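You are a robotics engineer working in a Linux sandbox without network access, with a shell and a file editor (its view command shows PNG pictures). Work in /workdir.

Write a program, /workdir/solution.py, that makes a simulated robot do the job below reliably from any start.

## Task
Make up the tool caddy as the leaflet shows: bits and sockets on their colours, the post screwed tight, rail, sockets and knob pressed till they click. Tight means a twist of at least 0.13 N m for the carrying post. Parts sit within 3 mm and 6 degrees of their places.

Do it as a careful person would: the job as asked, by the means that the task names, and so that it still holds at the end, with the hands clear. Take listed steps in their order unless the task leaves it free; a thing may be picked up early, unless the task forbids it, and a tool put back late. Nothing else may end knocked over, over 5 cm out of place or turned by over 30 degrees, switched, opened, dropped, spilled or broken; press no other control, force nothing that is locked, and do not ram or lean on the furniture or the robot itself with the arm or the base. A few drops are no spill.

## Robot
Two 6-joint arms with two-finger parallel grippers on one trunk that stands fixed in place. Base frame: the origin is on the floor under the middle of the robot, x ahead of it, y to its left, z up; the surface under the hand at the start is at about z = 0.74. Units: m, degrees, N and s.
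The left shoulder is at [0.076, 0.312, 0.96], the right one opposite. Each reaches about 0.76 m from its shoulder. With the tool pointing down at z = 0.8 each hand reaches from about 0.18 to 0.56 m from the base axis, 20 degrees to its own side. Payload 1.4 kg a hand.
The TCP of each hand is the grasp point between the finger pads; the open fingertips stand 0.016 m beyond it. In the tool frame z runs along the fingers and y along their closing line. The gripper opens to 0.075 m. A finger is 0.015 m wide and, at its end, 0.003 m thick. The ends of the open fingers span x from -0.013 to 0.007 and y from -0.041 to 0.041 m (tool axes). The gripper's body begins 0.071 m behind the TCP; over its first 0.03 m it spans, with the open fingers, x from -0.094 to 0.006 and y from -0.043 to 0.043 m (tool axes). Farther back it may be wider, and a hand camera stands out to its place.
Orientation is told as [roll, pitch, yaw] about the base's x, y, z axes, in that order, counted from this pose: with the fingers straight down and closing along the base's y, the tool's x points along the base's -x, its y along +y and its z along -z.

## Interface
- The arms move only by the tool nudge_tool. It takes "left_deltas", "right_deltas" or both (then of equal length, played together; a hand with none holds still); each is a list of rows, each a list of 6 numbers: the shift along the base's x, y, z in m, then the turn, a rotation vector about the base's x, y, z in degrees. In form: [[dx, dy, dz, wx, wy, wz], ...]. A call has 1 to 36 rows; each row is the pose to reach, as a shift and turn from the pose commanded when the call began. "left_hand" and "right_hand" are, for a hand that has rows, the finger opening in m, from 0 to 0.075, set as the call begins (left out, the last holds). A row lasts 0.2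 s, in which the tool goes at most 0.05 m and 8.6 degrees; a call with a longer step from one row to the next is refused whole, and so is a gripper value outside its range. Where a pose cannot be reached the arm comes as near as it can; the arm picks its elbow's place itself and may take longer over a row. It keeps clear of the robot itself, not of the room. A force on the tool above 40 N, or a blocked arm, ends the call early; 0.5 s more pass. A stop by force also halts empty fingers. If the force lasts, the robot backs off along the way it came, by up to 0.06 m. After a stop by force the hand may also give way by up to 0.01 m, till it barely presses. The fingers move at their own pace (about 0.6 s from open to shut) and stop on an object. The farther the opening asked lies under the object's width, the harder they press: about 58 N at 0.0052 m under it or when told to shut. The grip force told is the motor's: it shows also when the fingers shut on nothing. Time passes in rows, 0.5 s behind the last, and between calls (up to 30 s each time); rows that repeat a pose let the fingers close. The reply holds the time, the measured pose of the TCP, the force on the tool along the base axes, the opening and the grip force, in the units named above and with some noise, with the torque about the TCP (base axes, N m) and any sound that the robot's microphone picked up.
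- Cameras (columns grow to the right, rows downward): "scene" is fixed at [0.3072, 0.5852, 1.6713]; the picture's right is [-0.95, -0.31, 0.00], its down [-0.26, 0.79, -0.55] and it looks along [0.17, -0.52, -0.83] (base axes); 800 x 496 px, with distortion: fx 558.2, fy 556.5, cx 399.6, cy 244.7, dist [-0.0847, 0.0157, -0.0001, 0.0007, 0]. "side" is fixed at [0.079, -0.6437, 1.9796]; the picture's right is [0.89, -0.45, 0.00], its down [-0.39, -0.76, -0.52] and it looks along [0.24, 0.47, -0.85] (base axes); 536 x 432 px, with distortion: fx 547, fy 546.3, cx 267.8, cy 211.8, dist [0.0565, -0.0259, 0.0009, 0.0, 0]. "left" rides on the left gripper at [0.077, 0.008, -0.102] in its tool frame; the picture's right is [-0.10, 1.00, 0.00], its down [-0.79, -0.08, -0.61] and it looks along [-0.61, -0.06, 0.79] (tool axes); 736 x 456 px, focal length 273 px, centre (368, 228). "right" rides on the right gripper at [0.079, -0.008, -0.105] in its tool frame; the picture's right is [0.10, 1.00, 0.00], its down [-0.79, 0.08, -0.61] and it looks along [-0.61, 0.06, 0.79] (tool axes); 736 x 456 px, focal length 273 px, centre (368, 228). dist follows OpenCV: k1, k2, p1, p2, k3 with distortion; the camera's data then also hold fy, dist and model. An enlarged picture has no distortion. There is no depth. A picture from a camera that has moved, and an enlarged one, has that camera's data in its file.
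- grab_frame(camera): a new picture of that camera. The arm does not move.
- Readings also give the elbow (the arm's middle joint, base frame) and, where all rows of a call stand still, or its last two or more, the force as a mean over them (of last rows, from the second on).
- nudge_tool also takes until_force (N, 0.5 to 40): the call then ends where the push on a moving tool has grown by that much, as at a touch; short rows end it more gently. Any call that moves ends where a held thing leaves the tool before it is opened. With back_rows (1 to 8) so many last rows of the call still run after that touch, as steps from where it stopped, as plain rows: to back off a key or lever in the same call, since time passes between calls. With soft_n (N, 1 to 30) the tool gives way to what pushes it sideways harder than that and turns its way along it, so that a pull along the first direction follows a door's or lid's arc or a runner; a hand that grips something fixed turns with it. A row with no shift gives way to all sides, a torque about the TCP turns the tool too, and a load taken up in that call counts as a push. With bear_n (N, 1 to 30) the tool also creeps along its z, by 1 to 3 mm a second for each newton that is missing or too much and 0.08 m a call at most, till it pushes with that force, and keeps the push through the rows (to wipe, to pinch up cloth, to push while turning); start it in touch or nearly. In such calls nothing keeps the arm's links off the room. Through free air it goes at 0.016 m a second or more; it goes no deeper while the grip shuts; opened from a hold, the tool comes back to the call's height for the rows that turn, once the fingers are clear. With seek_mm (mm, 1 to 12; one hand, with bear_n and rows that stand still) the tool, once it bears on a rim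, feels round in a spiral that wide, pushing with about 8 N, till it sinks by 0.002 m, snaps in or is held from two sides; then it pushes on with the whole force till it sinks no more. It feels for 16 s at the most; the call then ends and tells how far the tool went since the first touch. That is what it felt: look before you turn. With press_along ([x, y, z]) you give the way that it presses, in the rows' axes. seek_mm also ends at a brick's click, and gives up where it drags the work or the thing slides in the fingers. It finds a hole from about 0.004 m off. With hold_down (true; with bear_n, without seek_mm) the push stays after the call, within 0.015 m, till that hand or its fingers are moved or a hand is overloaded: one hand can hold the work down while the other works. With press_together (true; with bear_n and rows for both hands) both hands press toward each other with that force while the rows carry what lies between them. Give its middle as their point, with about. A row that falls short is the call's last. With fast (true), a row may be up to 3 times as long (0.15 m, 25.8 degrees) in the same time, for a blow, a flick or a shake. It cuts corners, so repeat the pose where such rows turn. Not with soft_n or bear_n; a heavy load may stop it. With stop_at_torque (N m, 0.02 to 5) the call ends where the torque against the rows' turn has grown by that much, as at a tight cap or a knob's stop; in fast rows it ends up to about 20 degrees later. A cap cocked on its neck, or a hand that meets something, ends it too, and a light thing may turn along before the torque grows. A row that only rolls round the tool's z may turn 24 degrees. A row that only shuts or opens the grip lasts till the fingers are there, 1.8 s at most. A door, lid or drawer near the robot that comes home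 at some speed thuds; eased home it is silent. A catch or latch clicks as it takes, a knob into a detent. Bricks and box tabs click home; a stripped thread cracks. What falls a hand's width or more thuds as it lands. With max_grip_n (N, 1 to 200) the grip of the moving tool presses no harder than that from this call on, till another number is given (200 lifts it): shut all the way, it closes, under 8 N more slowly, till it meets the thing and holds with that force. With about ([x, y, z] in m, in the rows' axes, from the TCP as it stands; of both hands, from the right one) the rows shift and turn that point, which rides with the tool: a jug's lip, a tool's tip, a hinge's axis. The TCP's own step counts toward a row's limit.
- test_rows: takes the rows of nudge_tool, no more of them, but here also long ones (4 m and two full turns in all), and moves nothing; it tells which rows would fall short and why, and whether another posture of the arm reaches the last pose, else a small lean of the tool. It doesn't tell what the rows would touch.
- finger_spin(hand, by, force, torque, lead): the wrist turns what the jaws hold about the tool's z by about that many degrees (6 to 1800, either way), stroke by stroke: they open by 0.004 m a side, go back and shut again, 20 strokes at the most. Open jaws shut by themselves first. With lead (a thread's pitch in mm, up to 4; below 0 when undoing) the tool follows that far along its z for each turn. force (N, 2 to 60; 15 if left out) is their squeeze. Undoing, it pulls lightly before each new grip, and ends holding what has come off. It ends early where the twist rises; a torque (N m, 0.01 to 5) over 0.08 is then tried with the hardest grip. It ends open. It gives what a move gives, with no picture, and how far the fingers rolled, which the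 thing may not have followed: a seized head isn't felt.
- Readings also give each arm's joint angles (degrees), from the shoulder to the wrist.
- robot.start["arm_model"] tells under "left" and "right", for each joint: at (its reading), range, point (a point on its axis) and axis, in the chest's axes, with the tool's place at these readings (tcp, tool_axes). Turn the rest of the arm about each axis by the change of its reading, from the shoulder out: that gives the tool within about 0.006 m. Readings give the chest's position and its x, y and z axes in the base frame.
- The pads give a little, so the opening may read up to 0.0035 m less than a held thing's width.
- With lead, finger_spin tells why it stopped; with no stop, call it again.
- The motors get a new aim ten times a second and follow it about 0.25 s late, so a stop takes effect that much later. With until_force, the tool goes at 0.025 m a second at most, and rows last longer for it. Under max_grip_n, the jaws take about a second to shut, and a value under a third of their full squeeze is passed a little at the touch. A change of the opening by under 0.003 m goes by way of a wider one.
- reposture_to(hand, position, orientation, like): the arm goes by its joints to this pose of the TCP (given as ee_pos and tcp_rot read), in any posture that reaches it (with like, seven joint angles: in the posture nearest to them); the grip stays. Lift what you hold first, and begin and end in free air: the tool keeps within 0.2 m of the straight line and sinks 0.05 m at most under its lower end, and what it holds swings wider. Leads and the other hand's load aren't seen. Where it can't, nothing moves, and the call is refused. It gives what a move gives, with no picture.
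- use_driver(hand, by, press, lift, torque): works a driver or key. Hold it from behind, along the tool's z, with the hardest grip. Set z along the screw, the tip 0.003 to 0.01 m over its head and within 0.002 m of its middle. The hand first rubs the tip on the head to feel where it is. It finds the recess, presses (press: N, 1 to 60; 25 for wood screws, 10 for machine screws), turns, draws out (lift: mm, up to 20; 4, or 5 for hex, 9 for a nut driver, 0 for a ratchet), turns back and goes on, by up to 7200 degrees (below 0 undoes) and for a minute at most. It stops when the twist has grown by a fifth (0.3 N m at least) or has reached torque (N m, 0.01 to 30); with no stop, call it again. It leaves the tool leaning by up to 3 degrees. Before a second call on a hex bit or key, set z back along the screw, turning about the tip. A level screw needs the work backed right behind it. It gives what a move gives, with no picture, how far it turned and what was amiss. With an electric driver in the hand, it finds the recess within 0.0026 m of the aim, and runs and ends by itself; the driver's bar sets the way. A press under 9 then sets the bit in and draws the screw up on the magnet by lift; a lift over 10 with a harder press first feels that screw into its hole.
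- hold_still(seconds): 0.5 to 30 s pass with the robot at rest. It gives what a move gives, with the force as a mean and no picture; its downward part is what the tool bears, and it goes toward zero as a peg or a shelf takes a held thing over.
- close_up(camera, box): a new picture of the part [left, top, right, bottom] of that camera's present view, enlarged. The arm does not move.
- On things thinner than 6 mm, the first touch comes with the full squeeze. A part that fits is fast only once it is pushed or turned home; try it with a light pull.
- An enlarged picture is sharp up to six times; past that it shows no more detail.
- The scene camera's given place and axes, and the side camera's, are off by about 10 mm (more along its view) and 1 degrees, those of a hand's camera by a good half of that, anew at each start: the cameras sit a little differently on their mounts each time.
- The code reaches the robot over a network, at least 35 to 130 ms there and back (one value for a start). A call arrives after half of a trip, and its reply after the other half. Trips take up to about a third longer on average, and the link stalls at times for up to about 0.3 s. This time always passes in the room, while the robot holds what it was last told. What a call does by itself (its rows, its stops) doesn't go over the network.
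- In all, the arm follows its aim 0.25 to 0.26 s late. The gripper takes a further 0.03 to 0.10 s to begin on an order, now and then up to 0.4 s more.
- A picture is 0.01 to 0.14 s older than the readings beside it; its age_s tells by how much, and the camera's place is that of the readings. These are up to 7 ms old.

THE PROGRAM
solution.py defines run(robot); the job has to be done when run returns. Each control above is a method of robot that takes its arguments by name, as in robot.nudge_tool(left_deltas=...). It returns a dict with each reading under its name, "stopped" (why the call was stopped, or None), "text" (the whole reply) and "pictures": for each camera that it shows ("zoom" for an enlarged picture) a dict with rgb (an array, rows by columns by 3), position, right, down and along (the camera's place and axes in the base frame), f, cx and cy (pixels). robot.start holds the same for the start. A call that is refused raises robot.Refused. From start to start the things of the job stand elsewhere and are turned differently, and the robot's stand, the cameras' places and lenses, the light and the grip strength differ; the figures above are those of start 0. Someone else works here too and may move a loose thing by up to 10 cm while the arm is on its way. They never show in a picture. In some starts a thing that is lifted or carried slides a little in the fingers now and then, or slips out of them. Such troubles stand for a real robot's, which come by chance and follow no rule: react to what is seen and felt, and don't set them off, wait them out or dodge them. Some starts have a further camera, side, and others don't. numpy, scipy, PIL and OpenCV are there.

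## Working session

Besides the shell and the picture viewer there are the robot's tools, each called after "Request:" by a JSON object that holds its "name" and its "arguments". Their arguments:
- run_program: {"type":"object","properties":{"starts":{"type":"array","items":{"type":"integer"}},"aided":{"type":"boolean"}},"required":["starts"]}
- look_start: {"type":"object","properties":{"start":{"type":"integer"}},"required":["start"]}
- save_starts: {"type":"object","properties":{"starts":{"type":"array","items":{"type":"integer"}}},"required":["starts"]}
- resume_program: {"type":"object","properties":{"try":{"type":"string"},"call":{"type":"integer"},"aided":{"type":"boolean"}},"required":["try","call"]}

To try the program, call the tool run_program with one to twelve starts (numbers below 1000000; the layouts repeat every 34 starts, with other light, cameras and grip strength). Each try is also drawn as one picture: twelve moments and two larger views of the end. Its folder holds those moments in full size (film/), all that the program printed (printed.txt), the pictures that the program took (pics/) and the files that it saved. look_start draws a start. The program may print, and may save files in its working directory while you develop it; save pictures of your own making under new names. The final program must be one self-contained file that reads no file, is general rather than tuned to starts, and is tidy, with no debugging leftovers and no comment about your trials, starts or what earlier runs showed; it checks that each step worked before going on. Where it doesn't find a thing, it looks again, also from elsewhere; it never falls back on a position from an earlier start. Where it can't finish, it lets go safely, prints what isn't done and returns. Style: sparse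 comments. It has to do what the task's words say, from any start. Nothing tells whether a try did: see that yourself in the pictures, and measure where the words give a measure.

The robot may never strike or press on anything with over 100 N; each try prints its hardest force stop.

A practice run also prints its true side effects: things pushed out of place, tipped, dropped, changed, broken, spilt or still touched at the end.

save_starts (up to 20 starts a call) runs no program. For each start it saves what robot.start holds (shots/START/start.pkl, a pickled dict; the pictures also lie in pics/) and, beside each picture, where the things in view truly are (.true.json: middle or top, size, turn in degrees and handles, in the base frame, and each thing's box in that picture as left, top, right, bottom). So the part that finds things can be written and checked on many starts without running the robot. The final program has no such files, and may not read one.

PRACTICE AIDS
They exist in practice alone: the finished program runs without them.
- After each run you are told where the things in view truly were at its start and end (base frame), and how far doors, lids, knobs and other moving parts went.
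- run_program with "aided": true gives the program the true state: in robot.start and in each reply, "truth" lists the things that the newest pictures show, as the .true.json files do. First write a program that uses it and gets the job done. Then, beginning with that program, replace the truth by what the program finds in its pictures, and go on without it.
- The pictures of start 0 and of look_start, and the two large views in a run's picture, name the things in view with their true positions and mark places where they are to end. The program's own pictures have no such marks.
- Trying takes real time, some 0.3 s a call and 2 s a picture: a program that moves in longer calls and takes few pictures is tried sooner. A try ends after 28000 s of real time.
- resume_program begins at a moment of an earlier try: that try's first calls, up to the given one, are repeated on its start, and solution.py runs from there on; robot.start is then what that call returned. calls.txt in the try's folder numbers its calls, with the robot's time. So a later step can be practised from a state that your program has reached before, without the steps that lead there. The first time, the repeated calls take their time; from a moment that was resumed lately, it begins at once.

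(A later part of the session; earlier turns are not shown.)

```bash
cd /workdir; ls; wc -l src/*.py; cat src/world.py
```

```text
CAL0.pkl
__pycache__
a.out
a.txt
ana.py
b.txt
bench.py
build.py
cal0.py
cal1.py
cal10.pkl
cal2.py
cal3.py
cal4.py
cal6.pkl
ck.py
d2.sh
dbgp.py
dev.py
dims.py
dl.py
e1.py
e2.py
e3.py
e4.py
e5.py
e6.py
e7.py
e8.py
e_.py
ed.py
err.pkl
ev.py
exp.py
fr.py
mem.py
mont.py
o.png
o1.png
o1.py
o1.txt
o2.png
o2.py
o3.png
o3.py
o4.py
o5.py
o6.py
obs.pkl
off.py
ov.py
p1.py
p151.pkl
p2.py
pics
pv.py
runs
shots
snd.py
solution.py
src
src_old4
src_old5
src_old6
src_old7
src_old8
st.py
start0
t1.py
t10.py
t11.py
t12.py
t13.py
t14.py
t15.py
t16.py
t17.py
t18.py
t19.py
t2.out
t2.py
t20.py
t21.py
t22.py
t23.py
t24.py
t25.py
t26.py
t27.py
t28.py
t29.py
t3.py
t30.py
t31.py
t32.py
t33.py
t34.py
t35.py
t36.py
t37.py
t38.py
t39.py
t4.py
t40.py
t41.py
t42.py
t43.py
t44.py
t45.py
t46.py
t47.py
t48.py
t49.py
t5.py
t50.py
t51.py
t52.py
t53.py
t54.py
t55.py
t56.py
t57.py
t58.py
t59.py
t6.py
t60.py
t61.py
t62.py
t63.py
t64.py
t7.out
t7.py
t8.py
t9.py
tj.py
tr.py
truth.py
v
x20.py
x21.py
x22.py
xr.py
   183 src/arm.py
   101 src/calib.py
    30 src/debug.py
   747 src/job.py
   136 src/kin.py
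   137 src/parts.py
   357 src/plan.py
   131 src/shapes.py
   283 src/vision.py
   361 src/world.py
  2466 total
import copy
import cv2
import numpy as np
from scipy.optimize import linear_sum_assignment
from kin import *
from vision import *
from calib import *
from debug import *

AREA = np.array([[0.1, -0.8], [1.0, 0.8]])
HOLES = np.array([(x, y, 0) for x in (-54, -18, 18, 54) for y in (-22.5, 22.5)]) * MM
POST_FLANK = [(z, 9) for z in (24, 32, 40, 48, 56)] + [(z, 11.3) for z in (66, 75, 84)]


class Thing:
    """Turns tells how many ways round it looks the same about its z; 0 for a turned body."""

    def __init__(self, name, solids, keys=(), turns=1, grips=()):
        self.name, self.shape, self.keys, self.turns = name, Shape(solids), [NAMES.index(k) for k in keys], turns
        self.brim = BRIMS.get(name, self.shape.hi[2] / MM) - 3
        self.pose, self.grips, self.held, self.fitted = None, grips, False, False

    def at(self, pose):
        twin = copy.copy(self)
        twin.pose = pose
        return twin

    @property
    def middle(self):
        return put(self.pose, self.shape.middle)

    @property
    def upright(self):
        return self.pose[2, 2] > 0.94

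    def rests(self, fallen):
        """The ways it can lie on a level floor."""
        fallen = fallen and self.name != 'driver'
        tilts = [0] + ([np.pi / 2, np.pi] if fallen else []) + ([-np.pi / 2] if fallen and self.turns else [])
        tilts += [np.radians(55), np.radians(125)] if fallen and self.name == 'knob' else []
        for tilt in tilts:
            R = rot(0, tilt)
            yaws = np.arange(0, 360 / max(self.turns, 1), 3 if self.turns else 12) if self.turns or 0 < tilt < 3 else [0]
            yield frame(rot(2, np.radians(yaws)) @ R, (0, 0, -(self.shape.ends @ R[2]).min()))


class Part(Thing):
    """Its seat is given on the base. It stands depth mm over the seat when it misses, and rest mm, give or take play, when it is in.
    Bias allows for the give of the fingers, along the hand's heading."""

    def __init__(self, name, solids, keys, turns, grips, seat, depth, snaps=False, carrier=None, rest=0, play=3, bias=0):
        super().__init__(name, solids, keys, turns, grips)
        self.seat, self.depth, self.rest = frame(None, np.add(seat, (0, 0, DECK)) * MM), depth, rest
        self.snaps, self.carrier, self.bias, self.play = snaps, carrier, bias, 1.5 if snaps else play
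        self.fast = self.handled = False
        self.last, self.origin, self.searches, self.refuted = None, None, 0, []

    def lose(self, pose):
        self.pose, self.last, self.searches, self.fitted, self.held = None, pose, 0, False, False


def in_range(points):
    x, y = points[..., 0], points[..., 1]
    return (x > 0.19) & (abs(y) < 0.72) & (np.hypot(x - 0.06, abs(y) - 0.3) < 0.8)


def cells(step):
    return np.stack(np.meshgrid(*(np.arange(a, b, step) for a, b in AREA.T), indexing='ij'), -1)


def mosaic(views, z, step):
    """The table as seen from straight above."""
    xy = cells(step)
    points, total, weight = np.dstack([xy, np.full(xy.shape[:2], z)]), 0, 1e-9
    for view in views:
        uv = view.project(points)
        w = (view.sees(uv) * ((view.eye[2] - z) / ((points - view.eye) ** 2).sum(-1)) ** 4)[..., None]
        total, weight = total + w * view.sample(uv), weight + w
    return total / weight


def oblong(tone, step, half, band, yaws, sides=4, zone=1):
    """Where the tone best steps down across all the sides of an oblong: merit, x, y, yaw."""
    n = int((np.hypot(*half) + 1.5 * band) / step)
    u = np.stack(np.meshgrid(*[np.arange(-n, n + 1) * step] * 2, indexing='ij'), -1)
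    best = (-1,)
    for yaw in np.radians(yaws):
        local, merit = u @ rot(2, yaw)[:2, :2], zone
        for axis, sign in ((0, -1), (1, -1), (1, 1), (0, 1))[:sides]:
            out = sign * local[..., axis] - half[axis]
            kernel = -np.sign(out) * (abs(out) < band) * (abs(local[..., 1 - axis]) < half[1 - axis])
            contrast = cv2.filter2D(tone.astype(np.float32), -1, (2 * kernel / abs(kernel).sum()).astype(np.float32))
            merit = merit * np.tanh(np.maximum(contrast, 0.01)) ** (1 / sides)
        at = np.unravel_index(merit.argmax(), merit.shape)
        best = max(best, (merit.max(), *(AREA[0] + step * np.array(at)), yaw))
    return best


def agreed(points, colour, views, most):
    """Those of the points, some way apart, at which most views show the paint."""
    hits, seen = np.zeros((2, len(points)))
    for view in views if len(points) else ():
        uv = view.project(points)[None]
        hits += view.sees(uv)[0] * likeness(view.sample(uv), colour)[0]
        seen += view.sees(uv)[0]
    kept = []
    for point in points[np.argsort(-hits / (seen + 1.5))]:
        if len(kept) < most and all(np.linalg.norm(point - other) > 0.008 for other in kept):
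            kept.append(point)
    return kept


class World:
    def __init__(self):
        self.base = Thing('base', base_solids(), ('yellow', 'green'), grips=BASE_GRIPS)
        self.block, self.leaflet = Thing('block', block_solids(), turns=2), Thing('leaflet', leaflet_solids())
        self.trays = [Thing('tray', tray_solids(), grips=across([-125.7], 0, [23], 4.6, 90)) for _ in range(2)]
        spots = ('yellow', 'orange', 'green')
        self.level = Part('level', level_solids(), ('amber', 'lime'), 2, across((0, -12, 12, -24, 24, -31, 31), 0, (20, 25, 31), 16), (LEVEL_X, POST_Y, 0), 7)
        self.driver = Part('driver', driver_solids(), ('mint',), 1, DRIVER_GRIPS, (0, DRIVER_Y, 0), 12)
        self.post = Part('post', post_solids(), (), 0, around([80], 22.6), (0, POST_Y, 0), 11, rest=4.5)
        self.knob = Part('knob', knob_solids(), ('brick',), 0, around((23, 31), 38), (0, POST_Y, 90), 10, True, self.post)
        self.rail = Part('rail', rail_solids(), spots, 1, RAIL_GRIPS, (0, RAIL_Y, 0), 8, True)
        self.holder = Part('holder', holder_solids(), spots, 1, HOLDER_GRIPS, (0, HOLDER_Y, 0), 7)
        self.sockets = [Part(c + ' socket', socket_solids(c), (c,), 0, around((21, 27, 32), 2 * SOCKET_R[c]), (x, RAIL_Y, 10), 9, True, self.rail, bias=-0.7)
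                        for c, x in SOCKET_X.items()]
        self.bits = [Part(c + ' bit', bit_solids(c), (c,), 0, around([36], 9.3), (x, HOLDER_Y, 4), 16, False, self.holder, play=10, bias=0.4)
                     for c, x in BIT_X.items()]
        self.parts = [self.level, self.driver, self.post, self.knob, self.rail, *self.sockets, self.holder, *self.bits]
        self.things = [self.base, self.block, self.leaflet, *self.trays, *self.parts]
        self.table = None

    def known(self, *without):
        return [t for t in self.things if t.pose is not None and not t.held and t not in without]

    def bodies(self, *without):
        return [(t.shape, t.pose) for t in self.known(self.leaflet, *without)]

    def move_base(self, pose):
        for part in self.parts:
            if part.fitted:
                part.pose = pose @ inv(self.base.pose) @ part.pose
        self.base.pose = pose

    def floor(self, points):
        """The height of what a loose thing would lie on there."""
        z = np.full(len(points), TABLE)
        for thing, top in zip((*self.trays, self.block, self.base, self.rail, self.holder), (4, 4, 17, DECK, DECK + 10, DECK + 20)):
            if thing.pose is not None and (thing.fitted or thing not in self.parts):
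                z[(abs(put(inv(thing.pose), points)[:, :2]) < thing.shape.hi[:2]).all(1)] = TABLE + top * MM
        return z

    def best_views(self, thing, pose, views, most=4):
        ranked, others = [], self.bodies(thing)
        points = put(pose, thing.shape.middle + 0.4 * (thing.shape.corners() - thing.shape.middle))
        for view in views:
            uv = view.project(points)
            seen, reach = view.sees(uv), np.linalg.norm(points - view.eye, axis=1)
            if seen.any():
                seen &= view.cast(others, view.rays(uv))[0] > reach
                ranked.append((seen.mean() ** 2 * view.f ** 0.5 / reach.mean(), view))
        return [view for merit, view in sorted(ranked, key=lambda r: -r[0])[:most] if merit > 0]

    def examine(self, thing, pose, views, doubt=4.0, tilt=1.0, lean=0.0):
        """Fit a thing near a pose; gives how sure the fit is, and the pose."""
        views = self.best_views(thing, pose, views)
        standing = pose[2, 2] > 0.94
        spread = [doubt, doubt, 1.5 * tilt] if standing else [doubt] * 3
        spread += [tilt, tilt, 0.8 * doubt] if thing.turns else [0.3 * tilt + lean] * 2 + [0] if standing else [2 * doubt] * 2 + [0]
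        found = fit(views, thing.shape, pose, spread, self.bodies(thing), count=140 if thing.turns else 70)
        paint = 0.7 if thing is self.post else colour_score(views, thing.shape, found.pose[None])[0] if views else 0
        return found.support ** 2 * paint ** 0.5, found.pose

    def fit_base(self, view, about=None):
        """The base in one view. Its edges and dots fit in wrong places too, so a weak fit is tried against rivals."""
        base = self.base

        def attempt(pose, doubt):
            others = [(t.shape, pose @ inv(base.pose) @ t.pose if t.fitted else t.pose) for t in self.known(base, self.leaflet)]
            return fit([view], base.shape, pose, [doubt, doubt, 1.2, 0.3, 0.3, doubt / 3], others, about, 200)

        def worth(found):
            moved = np.linalg.norm((found.pose - base.pose)[:2, 3]) > 0.012
            return found.support - 5 / (found.count + 1) + 0.5 * colour_score([view], base.shape, found.pose[None])[0] - 0.06 * moved

        found = attempt(base.pose, 3)
        if found.support < 0.85:
            log('   base first %.2f' % found.support)  #dbg
            merit, guess = guess_base(view, base, [0])
            rivals = [base.pose @ flat(x * MM, y * MM, 0, 0) for x in (-22, -11, -4, 4, 11, 22) for y in (-10, -3, 3, 10)] + [guess] * int(merit > 0.3)
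            found = max([found] + [attempt(pose, 4) for pose in rivals], key=worth)
        return found

    def fit_held(self, view, part, hold):
        """A part in the fingers, where it may have slid down or swung round."""
        pad, others = frame(None, (0, 0, 0.008)), self.bodies()

        def attempt(shift, drop, swing, spread):
            pose = raised(view.tool @ pad @ frame(rot(1, np.radians(swing)), (shift * MM, 0, 0)) @ inv(hold @ pad), -drop * MM)
            return fit([view], part.shape, pose, np.multiply(spread, [1] * 5 + [bool(part.turns)]), others, (hold @ pad)[:3, 3])

        def worth(found):
            moved = small(inv(view.tool @ pad) @ found.pose @ hold @ pad)
            strain = 7 * np.linalg.norm(moved[:3]) + (0.08 if part.turns else 0.3) * np.linalg.norm(moved[3:])
            return found.support - 10 / (found.count + 1) + 0.3 * colour_score([view], part.shape, found.pose[None])[0] - strain

        found = attempt(0, 0, 0, [1.5, 0.6, 1.2, 0.4, 1.5, 0.5])
        if found.support < 0.82:
            log('   held first %.2f' % found.support)  #dbg
            swings = (0, -10, 10, -22, 22, -36, 36, -52, 52) if part.turns else (0, -8, 8, -20, 20)
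            starts = [(0, drop, swing) for drop in (0, 7, 14, 21) for swing in swings] + [(x, z, 0) for x in (-3, 0, 3) for z in (-3, 0, 3)]
            found = max([found] + [attempt(*start, [2, 0.6, 2, 0.4, 3, 0.5]) for start in starts], key=worth)
        if part.name == 'black bit':
            # Between dark fingers its width tells little about how far ahead it is.
            ahead, moved = np.cross(view.tool[:3, 1], (0, 0, 1)), put(found.pose - view.tool @ inv(hold), part.shape.middle)
            found.pose = frame(None, -0.75 * (moved @ ahead) * ahead) @ found.pose
        return found

    def guesses(self, thing, views, fallen):
        """Poses that would put one of the thing's paints on a patch of that paint."""
        points, _, colours = thing.shape.patches()
        poses = [np.zeros((0, 4, 4))]
        for rest in thing.rests(fallen):
            for key in thing.keys:
                own = points[colours == key]
                anchors = [(x * MM, 0, 0.02) for x in (-92, -78, -60, -3)] if thing is self.driver else [own.mean(0)]
                spots = put(rest, np.array(anchors)).swapaxes(0, 1)
                height = spots[0, 0, 2]
                found = [np.zeros((0, 3))]
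                for view in views:
                    uv = view.spots(key)
                    found.append(view.ground(uv, self.floor(view.ground(uv, TABLE + 0.01 + height)) + height))
                found = np.concatenate(found)
                found = found[in_range(found)]
                for shape, pose in self.bodies(thing, self.base, *self.trays):
                    found = found[shape.distance(put(inv(pose), found)) > 0.002]
                found = agreed(found, key, views, 8 if len(rest) > 1 else 60)
                poses += [frame(None, place - spot) @ rest for place in found for spot in spots]
        return np.concatenate(poses)

    def post_guesses(self, fallen):
        poses, last = [], self.post.last
        for rest in list(self.post.rests(fallen and last is not None))[:2]:
            xy = cells(0.003 if len(rest) == 1 else 0.006).reshape(-1, 2)
            xy = xy[in_range(xy)]
            if len(rest) > 1:
                xy = xy[np.linalg.norm(xy - last[:2, 3], axis=1) < 0.18]
            places = np.c_[xy, self.floor(np.c_[xy, xy[:, 0] * 0 + TABLE])]
            poses.append((frame(None, places)[:, None] @ rest).reshape(-1, 4, 4))
        return np.concatenate(poses)

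    def find(self, thing, views, fallen=False):
        """Look for a thing all over the table; gives how sure the best find is, and its pose."""
        if thing is self.post:
            poses = self.post_guesses(fallen)
            merit = edge_score(views, POST_FLANK, poses)
        else:
            poses = self.guesses(thing, views, fallen)
            merit = colour_score(views, thing.shape, poses) if len(poses) else np.zeros(0)
        marks = put(poses, np.array([thing.shape.middle, thing.shape.middle + [0, 0, 0.02]] + [[0.02, 0, 0]] * (thing.turns > 0)))
        top, tries = merit.max(initial=0), []
        if thing.handled:
            seat = self.base.pose @ thing.seat
            tries += [(pose, 1) for pose in (thing.origin, seat, raised(seat, thing.depth * MM / 2), raised(seat, thing.depth * MM))]
        least = len(tries) + 5 + 3 * fallen + 3 * (thing is self.driver)
        while len(tries) < least + 12 and merit.max(initial=0) > max(0.4 * top, 0.05):
            k = merit.argmax()
            tries.append((poses[k], (merit[k] / top) ** 0.3))
            merit[np.linalg.norm(marks - marks[k], axis=-1).max(1) < (0.012 if thing.shape.radius > 0.035 else 0.007)] = 0
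        best = (0, None)
        for n, (pose, weight) in enumerate(tries):
            if n >= least and best[0] > 0.4:
                break
            sure, pose = self.examine(thing, pose, views)
            sure *= weight * 0.7 ** sum(np.linalg.norm((pose - other)[:3, 3]) < 0.012 for other in thing.refuted[1:])
            sure *= 1 if pose[2, 2] > 0.94 else 0.8
            if thing.last is not None:
                sure *= np.interp(np.linalg.norm((pose - thing.last)[:2, 3]), (0.13, 0.3), (1, 0.5))
            if sure > best[0] and not self.overlaps(thing, pose):
                best = sure, pose
        return best

    def overlaps(self, thing, pose):
        points = put(pose, thing.shape.patches()[0])
        return any((shape.distance(put(inv(at), points)) < -0.0025).mean() > 0.1 for shape, at in self.bodies(thing, *self.mates(thing)))

    def mates(self, part):
        """The things that a part may stand in."""
        return [part.carrier] * part.handled + [self.block] * (part in self.bits)

    def map_table(self, views):
        """The bare wood, the trays, the bit block and the leaflet."""
        step = 0.004
        picture = mosaic(views, TABLE + 0.008, step)
        warmth = 5 * (picture[..., 0] - picture[..., 2]) / (picture.sum(-1) + 1)
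        places = np.dstack([cells(step), np.full(warmth.shape, TABLE)]).reshape(-1, 3)
        self.table = warmth > 0.3
        for thing in (*self.trays, self.block):
            thing.pose = None

        def cold():
            taken = (self.floor(places).reshape(warmth.shape) > TABLE) | (picture.sum(-1) < 5)
            return -np.where(taken, np.median(warmth[self.table]), warmth)

        def within(middle, half):
            return (abs(cells(step) - middle) < half).all(-1)

        for tray in self.trays:
            merit, x, y, yaw = oblong(cold(), step, (0.128, 0.118), 0.014, range(-16, 17, 4), 4, within((0.55, 0), (0.22, 0.5)))
            log('tray %.2f' % merit)  #dbg
            if merit > 0.15:
                tray.pose = fit(views, tray.shape, flat(x, y, TABLE, yaw), [4, 4, 0, 0, 0, 1.5], count=60).pose
        merit, x, y, yaw = oblong(cold(), step, (0.03, 0.22), 0.035, range(-20, 21, 4), 3, within((0.8, 0), (0.22, 0.36)))
        log('leaflet %.2f' % merit)  #dbg
        self.leaflet.pose = flat(x, y, TABLE, yaw) @ frame(None, (-0.03, 0, 0)) if merit > 0.12 else None
        in_tray = abs(self.floor(places) - TABLE - 0.004).reshape(warmth.shape) < MM
        merit, x, y, yaw = oblong(warmth * in_tray, step, (0.07, 0.037), 0.01, range(0, 180, 6))
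        log('block %.2f' % merit)  #dbg
        if merit > 0.2:
            self.block.pose = self.examine(self.block, flat(x, y, TABLE + 0.004, yaw), views, tilt=0.1)[1]

    def find_bits(self, bits, views):
        """Tell which bit stands in which hole of the block."""
        poses = flat(*self.block.pose[:2, 3], TABLE + 0.004, yaw_of(self.block.pose)) @ frame(None, HOLES)
        views = self.best_views(self.block, self.block.pose, views, 6)
        merit = np.array([colour_score(views, bit.shape, poses) for bit in bits])
        log('bits', merit.max(1).round(2), np.sort(merit, 1)[:, -2].round(2))  #dbg
        for i, k in zip(*linear_sum_assignment(-np.log(merit + 0.05))):
            if merit[i, k] > 0.1 and all(np.linalg.norm((poses[k] - other)[:3, 3]) > 0.008 for other in bits[i].refuted[1:]):
                bits[i].pose = poses[k]

    def take_stock(self, views):
        """Find all that is loose; a thing that these views miss is left where it was last seen."""
        loose = [part for part in (self.holder, self.rail, self.driver, self.level, self.knob, *self.sockets, self.post, *self.bits)
                 if not part.fitted and not part.held]
        before = [part.pose for part in loose]
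        for part in loose:
            part.pose = None
        self.map_table(views)
        bits = [bit for bit in self.bits if not bit.handled]
        if bits and self.block.pose is not None:
            self.find_bits(bits, views)
        for part, was in zip(loose, before):
            if part.pose is None:
                sure, pose = self.find(part, views, part.handled or part.searches > 0)
                part.pose = pose if sure > 0.2 else was
                log('found', part.name, '%.2f' % sure, '' if pose is None else pose[:3, 2:].T.round(3).ravel())  #dbg
            part.searches += part.pose is None
            part.fitted = part.handled and self.at_seat(part, part.pose)
        if self.leaflet.pose is not None:
            points = np.concatenate([put(inv(self.leaflet.pose) @ thing.pose, thing.shape.corners()) for thing in self.known(self.leaflet)])
            overlap = points[abs(points[:, 1]) < 0.24, 0].max(initial=-1) + 0.02
            self.leaflet.pose = self.leaflet.pose @ frame(None, (np.clip(overlap, 0, 0.08), 0, 0))

    def at_seat(self, part, pose):
        if pose is None:
            return False
        off = inv(self.base.pose @ part.seat) @ pose
        turned = abs(wrap(yaw_of(off) * part.turns)) / max(part.turns, 1)
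        slack = 1.5 * (part in self.bits)
        return np.hypot(*off[:2, 3]) / MM < 4 + slack and -7 < off[2, 3] / MM < 3 + slack + part.rest and off[2, 2] > np.cos(0.1) and turned < 0.1
```

```bash
cd /workdir; cat src/job.py
```

```text
import numpy as np
from kin import *
from arm import *
from calib import *
from plan import *
from debug import *

WIDE = (108, 0, 628, 322)
# Stations of a hand: bearing (outwards from straight ahead), reach, height and lean.
SURVEY = np.array([(25, 0.27, 0.97, 12), (-20, 0.27, 0.97, 14), (-55, 0.32, 0.97, 14),
                   (-45, 0.45, 0.97, 22), (-12, 0.43, 0.97, 22), (20, 0.43, 0.97, 22)])
VARIANTS = np.array([(0, 0, 0, 0), (14, 0.02, -0.02, 4), (6, -0.04, -0.03, -6)])
PARK = (35, 0.25, 0.96, 0)
HAND = np.concatenate([apart(TIPS, 0.02)[::6], apart(TIPS, 0.06)[::6], apart(ROOTS, 0.05), BODY])
TIGHT = 0.24


class Stuck(Exception):
    """The job cannot go on."""


def station(arm, bearing, reach, z, lean):
    bearing = np.radians(bearing) * np.sign(ARM_Y[arm.hand])
    return frame(aim(bearing, np.radians(lean)), (0.06 + reach * np.cos(bearing), ARM_Y[arm.hand] + reach * np.sin(bearing), z))


def levelled(pose, z=None):
    return flat(*pose[:2, 3], pose[2, 3] if z is None else z, yaw_of(pose))


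class Grasp:
    """A part in the fingers; hold is the hand's pose in the part's frame."""

    def __init__(self, part, arm, step):
        hold = inv(part.pose) @ arm.pose
        spin = np.arctan2(hold[1, 1], hold[0, 1]) - np.arctan2(step.hold[1, 1], step.hold[0, 1])
        if part.turns:
            spin = np.round(spin * part.turns / (2 * np.pi)) * 2 * np.pi / part.turns
        hold = frame(rot(2, -spin)) @ hold
        # The fingers square the part up and centre it as they shut.
        closing = step.hold[:3, 1]
        for _ in range(3):
            hold[:3, :3] = turn(np.cross(hold[:3, 1], closing)) @ hold[:3, :3]
        hold[:3, 3] -= closing * ((hold[:3, 3] - step.hold[:3, 3]) @ closing)
        self.thing, self.hold, self.width, self.opening = part, hold, step.width, arm.opening
        self.middle, self.failures, self.excess = step.hold[:3, 3], 0, 0
        part.held, part.handled, part.origin, part.refuted = True, True, part.pose, []

    def lost(self, tool):
        self.thing.lose(tool @ inv(self.hold))


class Approach:
    """Moves the held part about a place. Strokes are x, y, z in mm, turns in degrees and forces, in that place's axes."""

    def __init__(self, arm, goal, start):
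        self.arm, self.hold, self.clicks = arm, arm.grasp.hold, arm.clicks
        self.place = goal @ inv(self.hold)
        self.start_at(start)

    def start_at(self, start):
        arm, self.shift = self.arm, np.zeros(2)
        free = arm.settle(self.hand(start), near=0.001, tries=3) < 0.006
        self.lead = free * (arm.order - (2 * arm.q + arm.joints(self.hand(start))) / 3)

    def hand(self, stroke):
        return self.place @ twist(np.r_[np.r_[stroke[:2] + self.shift, stroke[2]] * MM, np.radians(stroke[3:6])]) @ self.hold

    @property
    def at(self):
        return (inv(self.place) @ self.arm.pose @ inv(self.hold))[:3, 3] / MM

    @property
    def spot(self):
        return np.clip(self.at[:2], -4, 4)

    @property
    def clicked(self):
        return self.arm.clicks > self.clicks

    def go(self, *strokes, **options):
        strokes = np.array(strokes, float)
        stopped = self.arm.push(np.array([self.hand(s) for s in strokes]), strokes[:, 6:] @ self.place[:3, :3].T, self.lead, **options)
        log('   go', strokes[-1, [0, 1, 2, 8]].round(1), sh(inv(self.place) @ self.arm.pose @ inv(self.hold)), 'CLICK' * self.clicked)  #dbg
        keep('go', stroke=strokes[-1], at=self.at, click=self.clicked)  #dbg
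        return stopped

    def land(self, spot, rim, tilt=(0, 0)):
        """Come down lightly on the rim; gives how far from the spot."""
        self.go(stroke(*spot, rim + 11, tilt), stroke(*spot, rim - 2, tilt), stroke(*spot, rim - 2, tilt, down=1.7))
        if self.at[2] > rim + 6:
            self.arm.grasp.excess = self.at[2] - rim
            self.arm.grasp.failures += 1
            self.lift(self.at[2])
            raise Trouble('it lands too high')
        return self.at[:2] - spot

    def hook_in(self, part):
        """Dip one corner of a bar into its pocket, slide it into the pocket's corner and lay it flat."""
        corners = np.random.default_rng(self.arm.grasp.failures).permutation([(1, 1), (1, -1), (-1, 1), (-1, -1)])
        tilts = np.degrees(corners[:, ::-1] * (-1.4, 2.8) * MM / part.shape.hi[1::-1])
        reachable = np.flatnonzero([self.arm.room(self.hand(stroke(0, 0, part.depth, tilt))) > 0 for tilt in tilts])
        if not len(reachable):
            reachable, tilts = np.arange(4), tilts / 2
        for k in np.resize(reachable, 6):
            corner, (roll, pitch) = corners[k], tilts[k]
            slide, rim, sway = 2.3 * corner, part.depth, np.degrees(MM / part.shape.hi[0])
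            off = self.land(corner * (-4.5, -4), rim + 2, (roll, pitch))
            if abs(off).max() < 2.7:
                self.go(stroke(0, 0, rim - 3, (roll, pitch), slide, 2),
                        *[stroke(0, 0, rim - 4, (roll, 0), slide, 2, yaw) for yaw in (0, sway + 0.5, -sway - 0.5)],
                        stroke(0, 0, 2, (0, 0), slide / 2, 3), stroke(0, 0, 0, down=4))
                if self.at[2] < 3:
                    return True
            self.lift(rim)
            self.shift -= 0.6 * np.clip(off, -3.5, 3.5)
        return False

    def rub_in(self, part):
        """Land on the seat and rub to and fro, a little farther along each time, till the part drops in; then press it home."""
        rim, sway, way = part.depth - 1, 0.9 * (part.turns > 0), 0
        for k in range(4):
            off = self.land((part.bias, 0), part.depth)
            rim, way = np.clip(self.at[2], rim, part.depth + 2.5), -way or -np.copysign(1, off[0])
            wide = min(1.8 + 0.5 * (k // 2 + self.arm.grasp.failures), 3.3)
            for x in part.bias + way * np.arange(7):
                if self.has_dropped(rim) or way * (self.at[0] - part.bias) > wide:
                    break
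                self.go(*[stroke(x, side * wide, part.depth - 3, (0, 0), (0, 1.1 * side), 1.8, side * sway) for side in (way, -way)],
                        stroke(x, 0, part.depth - 3, down=2), speed=0.1)
            if self.has_dropped(rim) and self.press_home(part, rim):
                return True
            self.lift(part.depth)
            self.shift -= 0.5 * off
        return False

    def has_dropped(self, rim):
        if rim - 2.4 < self.at[2] < rim - 1.2:
            self.go(stroke(*self.spot, rim - 6, down=2.2))
        return self.clicked or self.at[2] < rim - 2.4

    def press_home(self, part, rim):
        if part.turns and not part.snaps:
            self.start_at(stroke(0, 0, 3.5))
        spot = self.spot
        for force in (4, 8, 12, 16, 21) if part.snaps else (3, 6):
            stopped = self.go(stroke(*spot, 0, down=force), may_stop=True)
            home = self.clicked and self.at[2] < 2.5 if part.snaps else self.at[2] < part.rest + 1.5
            if home or stopped or self.at[2] > rim - 2.4:
                break
        home = self.at[2] < part.rest + part.play + 2.5 * self.clicked
        if home and part.snaps and not self.clicked and self.arm.grasp.failures < 2:
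            self.lift(part.depth)
            raise Trouble('it does not click')
        return home

    def lift(self, rim):
        self.go(stroke(*self.spot, rim + 11))


def stroke(x, y, z, tilt=(0, 0), slide=(0, 0), down=0, yaw=0):
    return np.array([x, y, z, *tilt, yaw, *slide, -down])


class Job:
    def __init__(self, robot):
        self.robot, self.world = robot, World()
        self.arms = [Arm(robot, hand) for hand in ARM_Y]
        self.out, self.stale, self.tray_moved = None, False, False
        self.tours = self.unheard = self.rolls = 0

    def look(self, arm, points=None, margin=20):
        """A picture from the hand, enlarged round the points if any are given."""
        box = WIDE
        if points is not None:
            seen = put(inv(arm.camera(arm.q)), points)
            uv = seen[:, :2] / np.maximum(seen[:, 2:], 0.03) * arm.lens[0] + arm.lens[1]
            size = 2 * arm.lens[1]
            lo, hi = np.clip(uv.min(0) - margin, 0, size), np.clip(uv.max(0) + margin, 0, size)
            half = size / 2 * np.clip(((hi - lo) / size).max(), 0.25, 1)
            middle = np.clip((lo + hi) / 2, half, size - half)
            box = (*(middle - half), *(middle + half))
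        for _ in range(3):
            before = arm.camera(arm.q)
            view = View(self.robot.close_up(camera=arm.hand, box=[int(round(v)) for v in box])['pictures']['zoom'], arm)
            if np.linalg.norm(small(inv(before) @ view.pose) * (1, 1, 1, 0.2, 0.2, 0.2)) < 0.002:
                break
            log('   still moving')  #dbg
            arm.play(arm.order[None])
        return view

    def travel(self, arm, goal, opening=None):
        """Go up, over and down to a pose, no higher than the way needs."""
        if self.out is not arm:
            self.park()
        self.out, arm.bound_for = arm, goal
        points, here, grasp = HAND, arm.true(arm.order), arm.grasp
        if grasp:
            points = np.concatenate([points, put(inv(grasp.hold), footprint(grasp.thing))])
        relief = Relief(self.world.known(), 32)
        lowest = 0.95 if self.stale else min(here[2, 3], goal[2, 3], 0.98)
        for z in np.arange(lowest, 0.99, 0.015):
            up, down = arm.column(here, z), arm.column(goal, z)[::-1]
            way = arm.true(np.linspace(up[-1], down[0], 25))
            gap = np.minimum(relief.gaps(way, points, 32)[0], relief.gaps(arm.motor(way), MOTOR, 32)[0]).min()
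            if gap > 28 and (arm.room(way).min() > 0 or z > 0.88):
                break
        if z > here[2, 3] + 0.003:
            arm.follow(up[1:], 0.7 if grasp else 1.0)
        arm.follow(down[:1], 1.0 if grasp else 1.8, None if grasp else opening, 1)
        arm.expect(down[0])
        if z > goal[2, 3] + 0.003:
            arm.follow(down[1:], 0.7, rest=1)
            arm.expect(down[-1])

    def park(self):
        if self.out is not None:
            self.travel(self.out, station(self.out, *PARK), 0.0)
            self.out = None

    def views_from(self, arm, poses, points=None):
        views = []
        for pose in poses:
            self.travel(arm, pose, 0.0)
            views.append(self.look(arm, points))
        return views

    def views_round(self, point, radius, count):
        """Pictures of one place from several sides."""
        points = point + radius * np.array([(1, 0, 0), (-1, 0, 0), (0, 1, 0), (0, -1, 0)])
        arm = min(self.arms, key=lambda arm: abs(point[1] - ARM_Y[arm.hand]) - 0.15 * (arm is self.out) + bool(arm.grasp))
        return self.views_from(arm, [arm.true(q) for q in varied_postures(arm, points, count)])

    def tour(self):
        """Pictures of the whole table, from a little elsewhere each time."""
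        places = SURVEY + VARIANTS[self.tours % len(VARIANTS)]
        self.tours += 1
        arms = sorted(self.arms, key=lambda arm: arm is not self.out)
        return [view for arm in arms for view in self.views_from(arm, [station(arm, *place) for place in places])]

    def balance(self, views):
        for arm in self.arms:
            own = [view for view in views if view.arm is arm]
            gains = neutral_gains(own)
            arm.gains = arm.gains * gains
            log('gains', arm.gains)  #dbg
            for view in own:
                view.image = balanced(view.image, gains)

    def spot_base(self, views):
        """Sightings of the base, wherever it is; the best one first."""
        base = self.world.base
        guesses = sorted(((*guess_base(view, base), view) for view in views), key=lambda guess: -guess[0])
        return [seen for merit, pose, view in guesses if merit > 0.4 for seen in sight_base(view, base, pose, [3, 3, 8, 3.5, 3.5, 1.5])]

    def survey(self):
        """Calibrate both arms on the base, and find all things."""
        base = self.world.base
        for arm in self.arms:
            arm.follow([arm.joints(station(arm, *PARK))], 2, 0)
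        for _ in range(3):
            views = self.tour()
            self.balance(views)
            sightings = self.spot_base(views)
            if not sightings:
                continue
            base.pose = calibrate(self.arms, sightings, levelled(sightings[0][0].pose @ sightings[0][1].pose, TABLE))
            for arm in self.arms[::-1]:
                postures = telling_postures(arm, base.pose, 8)
                near = self.views_from(arm, [arm.true(q) for q in postures], put(base.pose, base.shape.corners()))
                views, sightings = views + near, sightings + self.spot_base(near)
            self.park()
            first = sightings
            for spread in ([2, 2, 2, 0.5, 0.5, 0.5], [1, 1, 1, 0.25, 0.25, 0.25], None):
                base.pose = calibrate(self.arms, sightings, base.pose)
                for view in views:
                    view.place()
                log('sightings', [sum(view.arm is arm for view, _ in sightings) for arm in self.arms])  #dbg
                if spread:
                    sightings = [seen for view in views for seen in sight_base(view, base, base.pose, spread)]
            strays = sum(np.linalg.norm(put(view.pose @ seen.pose, DOTS) - put(base.pose, DOTS)) > 0.012 for view, seen in first)
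            log('strays', strays, len(first))  #dbg
            if strays < 4 and min(sum(view.arm is arm for view, _ in sightings) for arm in self.arms) >= 6:
                return self.world.take_stock(views)
            for arm in self.arms:
                arm.errors = SAG.copy()
        raise Stuck('the base is not to be seen clearly')

    def find_base(self, views):
        world, base = self.world, self.world.base
        found = Fit(base.pose)
        for view in world.best_views(base, base.pose, views, 3) + sorted(views, key=lambda view: -guess_base(view, base, [0])[0])[:2]:
            if found.support < 0.85:
                found = max(found, world.fit_base(view), key=lambda f: f.support - 10 / (f.count + 1))
        log('find base %.2f' % found.support, sh(inv(base.pose) @ found.pose))  #dbg
        if found.support < 0.65:
            raise Trouble('the base is not to be seen')
        world.move_base(levelled(found.pose, TABLE))

    def review(self, wanted):
        """Look over the table again, and closely where the wanted parts were last seen."""
        self.stale, views = True, []
        for part in [part for part in wanted if part.last is not None][:2]:
            views += self.views_round(np.r_[part.last[:2, 3], TABLE + 0.015], 0.05 + 0.02 * part.searches, 3)
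        views += self.tour()
        self.find_base(views)
        self.world.take_stock(views)
        self.stale = False

    def sight_caddy(self, view, about):
        """The base's pose as the hand sees it from where it now is."""
        world, was, found = self.world, self.world.base.pose, self.world.fit_base(view, about)
        log('   base %.2f %d' % (found.support, found.count), sh(inv(was) @ found.pose))  #dbg
< truncated lines 314-416 >
...nalg.norm(small(inv(hold) @ arm.grasp.hold) * (1, 1, 1, 0.05, 0.05, 0.05)) > 0.009:
            raise Trouble('it has slid in the fingers')
        return view

    def set_down(self, step):
        """Lower the held part on to a place. Twice the same early touch means that it hangs low in the fingers."""
        arm, grasp = step.arm, step.arm.grasp
        self.hover(arm, step.target, 0.035)
        up = step.target[2, :3]
        approach = Approach(arm, step.target @ grasp.hold, np.r_[(10 + grasp.excess) * up, np.zeros(6)])
        for height in np.arange(grasp.excess - 4, -13, -8):
            approach.go(np.r_[height * up, 0, 0, 0, -up])
            if approach.at @ up < 2.5 or approach.at @ up > height + 10:
                break
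        early = approach.at @ up
        if early > 6 and abs(early - grasp.excess) > 7 and grasp.failures < 6:
            grasp.excess, self.stale = early, True
            raise Trouble('it touches too early')
        grasp.thing.pose = frame(None, approach.place[:3, :3] @ approach.at * (MM, MM, 0)) @ step.target
        self.let_go(arm, grasp.width + 0.016)
        if early > 6 or not grasp.thing.upright:
            grasp.thing.lose(grasp.thing.pose)

    def drag_base(self, step):
        arm, base = step.arm, self.world.base
        self.take(base, step)
        hold = inv(base.pose) @ arm.pose
        try:
            arm.line(step.target @ hold, 0.3)
            for _ in range(2):
                arm.line(frame(None, arm.miss(step.target @ hold)[:3]) @ arm.true(arm.order), 0.2)
        finally:
            self.world.move_base(levelled(arm.pose @ inv(hold), TABLE))
            self.let_go(arm, step.opening)
        arm.rise(0.05)
        self.sight_caddy(self.look(arm), np.zeros(3))

    def drag_tray(self, tray, step):
        self.take(tray, step)
        self.tray_moved = self.stale = True
        try:
            step.arm.line(step.target @ inv(tray.pose) @ step.arm.true(step.arm.order), 0.2)
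        finally:
            self.let_go(step.arm, step.opening)

    def line_up(self, step):
        """Measure a held part and its seat in one picture; gives the hand's pose with the part seated."""
        arm, world, part = step.arm, self.world, step.arm.grasp.thing
        spin = inv(world.base.pose @ part.seat) @ step.target
        view = self.hover(arm, step.target, (part.depth + 17) * MM)
        base, carrier = self.sight_caddy(view, part.seat[:3, 3]), part.carrier
        seat = base @ part.seat
        if carrier:
            spread = [1, 1, 0.5, 0.05, 0.05, 0.4 * carrier.turns]
            found = fit([view], carrier.shape, base @ carrier.seat, spread, world.bodies(carrier, world.base), put(inv(carrier.seat), part.seat[:3, 3]))
            log('   carrier %.2f %d' % (found.support, found.count), sh(inv(base @ carrier.seat) @ found.pose))  #dbg
            if found.support > 0.6 and found.count > 60 and arm.grasp.failures % 3 != 2:
                seat = found.pose @ inv(carrier.seat) @ part.seat
        step.target = world.base.pose @ part.seat @ spin
        goal = seat @ spin @ arm.grasp.hold
        keep('goal', name=part.name, hand=arm.hand, base=base, seat=seat, goal=goal, tool=view.tool)  #dbg
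        if arm.room(goal) < -0.02 or np.linalg.norm(arm.miss(goal)[:2]) > 0.02:
            raise Trouble('its seat has shifted')
        return goal

    def tighten(self):
        """One step towards having the post tight; tells whether it is."""
        post = self.world.post
        if not post.fitted:
            self.bring_to_seat(post)
        elif (step := plan_screw(self.world, self.arms)) is None:
            self.draw_base_near()
        else:
            self.take(post, step)
            try:
                post.fast = self.screw(step.arm, step.hold, step.width + 0.012)
            finally:
                self.let_go(step.arm, step.opening)
            if not post.fast:
                post.lose(post.pose)
        return post.fast

    def screw(self, arm, hold, opening):
        """Turn the post, stroke by stroke, till the twist shows that it is tight."""
        post = levelled(arm.pose @ inv(hold))

        def hand(angles, z):
            return levelled(post, z) @ frame(rot(2, angles)) @ hold

        def limit(way):
            angles = way * np.radians(np.arange(0, 200, 4))
            fine = (arm.room(hand(angles, None)) > 0.06) & (abs(arm.joints(hand(angles, None))[:, 5]) < 1.7)
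            return angles[max(fine.argmin() - 1, 0)]

        first, last, angle, turned, free, felt, careful = limit(1), limit(-1), 0.0, 0.0, [0.05], [0], False
        log('   strokes', np.degrees([first, last]))  #dbg
        while turned < np.radians(2200) and first - last > 0.5 and arm.opening > 0.016:
            if angle - last < 0.04:
                arm.follow([arm.q], 0.5)
                arm.grip(opening)
                z = TABLE + DECK * MM + 0.002
                arm.follow(arm.joints(hand(np.linspace(angle, first, 12), z)), 1.5)
                arm.settle(hand(first, z), near=0.0008)
                arm.grip(0)
                angle = first
            end, z = angle - 0.04 if careful else last, (arm.pose @ inv(hold))[2, 3] - 0.005
            limits = {} if careful else {'stop_at_torque': 0.17}
            stopped = arm.follow(arm.joints(hand(np.linspace(angle, end, 12)[1:], z)), 0.6, rest=2, may_stop=True, **limits)
            if stopped:
                end = angle + wrap(yaw_of(inv(post) @ arm.pose @ inv(hold)) - (angle + end) / 2) + (end - angle) / 2
            turned, angle = turned + max(angle - end, 0.04), end
            felt.append(0 if stopped else arm.torque - np.median(free))
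            log('   turn %.0f %.0f' % tuple(np.degrees([turned, angle])), arm.torque, (inv(post) @ arm.pose @ inv(hold))[:3, 3].round(4) * 1e3)  #dbg
            if np.mean(felt[-2:]) > TIGHT:
                return True
            if not stopped and not careful:
                free.append(arm.torque)
            careful = bool(stopped) or felt[-1] > 0.08
        return False

    def seat(self, step):
        arm, world = step.arm, self.world
        part, width = arm.grasp.thing, arm.grasp.width
        approach = Approach(arm, self.line_up(step), stroke(0, 0, part.depth + 9))
        if not (approach.hook_in if part in (world.level, world.holder) else approach.rub_in)(part):
            raise Trouble('it does not go in')
        part.pose, part.fitted, part.fast = world.base.pose @ part.seat, True, approach.clicked
        self.let_go(arm, width + 0.008)
        view = self.look(arm)
        self.sight_caddy(view, part.seat[:3, 3])
        if not self.looks_seated(part, [view]) and not part.fast:
            self.confirm([part], self.views_round(part.middle, 0.04, 3))

    def looks_seated(self, part, views):
        world = self.world
        seat = world.base.pose @ part.seat
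        sure, pose = world.examine(part, seat, views, 2, 1.5)
        log('   seated', part.name, '%.2f' % sure, sh(inv(seat) @ pose))  #dbg
        return sure > 0.3 and world.at_seat(part, pose)

    def confirm(self, parts, views):
        """Mark those of the parts as loose that the views do not show on their seats."""
        self.find_base(views)
        for part in parts:
            if not self.looks_seated(part, views):
                part.lose(part.pose)

    def bring_to_seat(self, part):
        """One step on a part's way; tells whether it is fitted."""
        if part.fitted:
            return True
        if part.held:
            arm = next(arm for arm in self.arms if arm.grasp)
            step = self.next_place(arm, arm.grasp.failures < 3)
        else:
            step = plan_step(self.world, part, self.arms)
            if step is None:
                return self.make_room(part)
            if len(step.arm.shunned) > 2 and self.sweep_in(part):
                return False
            self.pick(part, step)
        if step.final:
            self.seat(step)
        else:
            self.set_down(step)
        return part.fitted

    def next_place(self, arm, to_seat):
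        arm.grasp.failures += 1
        step = plan_place(self.world, arm, to_seat)
        if step is None:
            raise Stuck('there is no place for the ' + arm.grasp.thing.name)
        return step

    def move_aside(self, part, keep_off):
        step = plan_step(self.world, part, self.arms, Relief(keep_off))
        if step:
            self.pick(part, step)
            self.set_down(step)
        return step is not None

    def sweep_in(self, part):
        """One step towards pushing a far part nearer with the holder; tells whether there is a way to."""
        found = plan_sweep(self.world, part, self.arms)
        if found is None:
            return False
        step, shift = found
        self.pick(self.world.holder, step)
        if step.final:
            arm, start = step.arm, step.target @ step.hold
            log('sweep', part.name, step.hold[:3, 3].round(3), start[:3, 3].round(3), shift.round(3))  #dbg
            run_up = RUN_UP * shift / np.linalg.norm(shift)
            arm.rise(0.04)
            self.see_hold(arm)
            self.travel(arm, raised(start, 0.05))
            arm.settle(raised(start, 0.025), 0.5, 0.0015, 3)
            arm.settle(start, 0.25, 0.001, 3)
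            part.pose = part.origin = frame(None, shift - run_up) @ part.pose
            part.handled = True
            for move in (shift, -run_up):
                arm.line(frame(None, move) @ arm.true(arm.order), 0.15)
            step = self.next_place(arm, False)
        self.set_down(step)
        return True

    def make_room(self, part):
        """Clear a part's neighbour away, or else draw a tray, the part or the base nearer."""
        def circle(radius):
            return [Thing('room', [lathe([(0, radius / MM), (9, radius / MM)], 'mixed')]).at(frame(None, part.middle))]

        if any(self.move_aside(other, circle(max(0.09, gap + 0.05))) for other, gap in in_the_way(self.world, part, self.arms)):
            return
        if not self.tray_moved and (found := plan_tray(self.world, part, self.arms)):
            self.drag_tray(*found)
        elif not self.sweep_in(part) and self.draw_base_near():
            self.move_aside(part, circle(0.09))
            part.lose(part.pose)

    def draw_base_near(self):
        """One step towards having the base in easy reach; tells whether it is there."""
        world = self.world
        step, blocking = plan_drag(world, self.arms)
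        if step is None:
            return True
        log('drag', step.target[:2, 3] - world.base.pose[:2, 3], [part.name for part in blocking])  #dbg
        keep_off = [world.base.at(pose) for pose in between(world.base.pose, step.target, 4)]
        if not any(self.move_aside(part, keep_off) for part in blocking):
            self.drag_base(step)
        return False

    def press_again(self, part):
        step = plan_step(self.world, part, self.arms)
        if step is None or not step.final:
            return
        arm = step.arm
        try:
            self.take(part, step)
        except Trouble:
            part.lose(part.pose)
            raise
        pose, lead = arm.pose, arm.order - arm.q
        try:
            for force in (5, 10, 14):
                arm.push(pose[None], np.array([(0, 0, -force)]), lead)
        finally:
            self.let_go(arm, step.width + 0.008)

    def secure(self):
        """Press the snapped parts again, the latest first, while fewer clicks hold than there are parts."""
        snapped = [part for part in self.world.parts if part.snaps and part.fitted]

        def missing():
            return len(snapped) - sum(arm.clicks for arm in self.arms) - self.unheard

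        for part in snapped[::-1]:
            if missing() > 0:
                log('press again', part.name, missing())  #dbg
                self.press_again(part)
        self.unheard += missing()
        return True

    def persist(self, thing, attempt):
        """Repeat an attempt till it is done, looking for what has gone astray in between."""
        for arm in self.arms:
            arm.shunned = []
        for _ in range(18):
            wanted = [part for part in self.world.parts if part.pose is None and part.searches < 3]
            busy = [arm for arm in self.arms if arm.grasp and arm.grasp.thing is not thing]
            try:
                if self.stale or wanted:
                    self.review(wanted)
                elif thing.pose is None:
                    raise Stuck(f'the {thing.name} is not to be found')
                elif busy:
                    self.set_down(self.next_place(busy[0], False))
                elif attempt():
                    return checkpoint(self, thing.name)  #dbg
                    return
            except Trouble as trouble:
                print(f'{thing.name}: {trouble}')
                log('TROUBLE', thing.name, trouble)  #dbg
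                if self.out:
                    self.out.shunned.append(self.out.bound_for)
        raise Stuck(f'the {thing.name} cannot be put in place')

    def assemble(self):
        world = self.world
        self.persist(world.base, self.draw_base_near)
        for _ in range(3):
            for part in world.parts:
                if not part.fitted:
                    part.searches = 0
                    self.persist(part, self.tighten if part is world.post else lambda: self.bring_to_seat(part))
                    self.persist(world.base, self.secure)
            self.confirm([part for part in world.parts if not part.fast], self.views_round(world.base.middle, 0.09, 4))
            if all(part.fitted for part in world.parts):
                return

    def withdraw(self):
        """Put down what is held and take the hands away."""
        self.stale = False
        for arm in self.arms:
            for _ in range(7):
                try:
                    if arm.grasp:
                        self.set_down(self.next_place(arm, False))
                except (Trouble, Stuck) as trouble:
                    print(trouble)
        try:
            for arm in self.arms:
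                if arm.grasp:
                    self.let_go(arm, arm.grasp.width + 0.016)
            self.park()
        except Trouble as trouble:
            print(trouble)


def run(robot):
    robot = Rec(robot)  #dbg
    job = Job(robot)
    LOG.job = job  #dbg
    try:
        job.survey()
        checkpoint(job, 'survey')  #dbg
        if MODE == 'survey': return  #dbg
        job.assemble()
    except Exception as reason:
        print('Stopping:', reason)
        import traceback; log('STOP', reason, '' if isinstance(reason, (Stuck, Trouble)) else traceback.format_exc())  #dbg
    job.withdraw()
    undone = [part.name for part in job.world.parts if not (part.fast if part is job.world.post else part.fitted)]
    print('Not done: ' + ', '.join(undone) if undone else 'The caddy is made up.')
```

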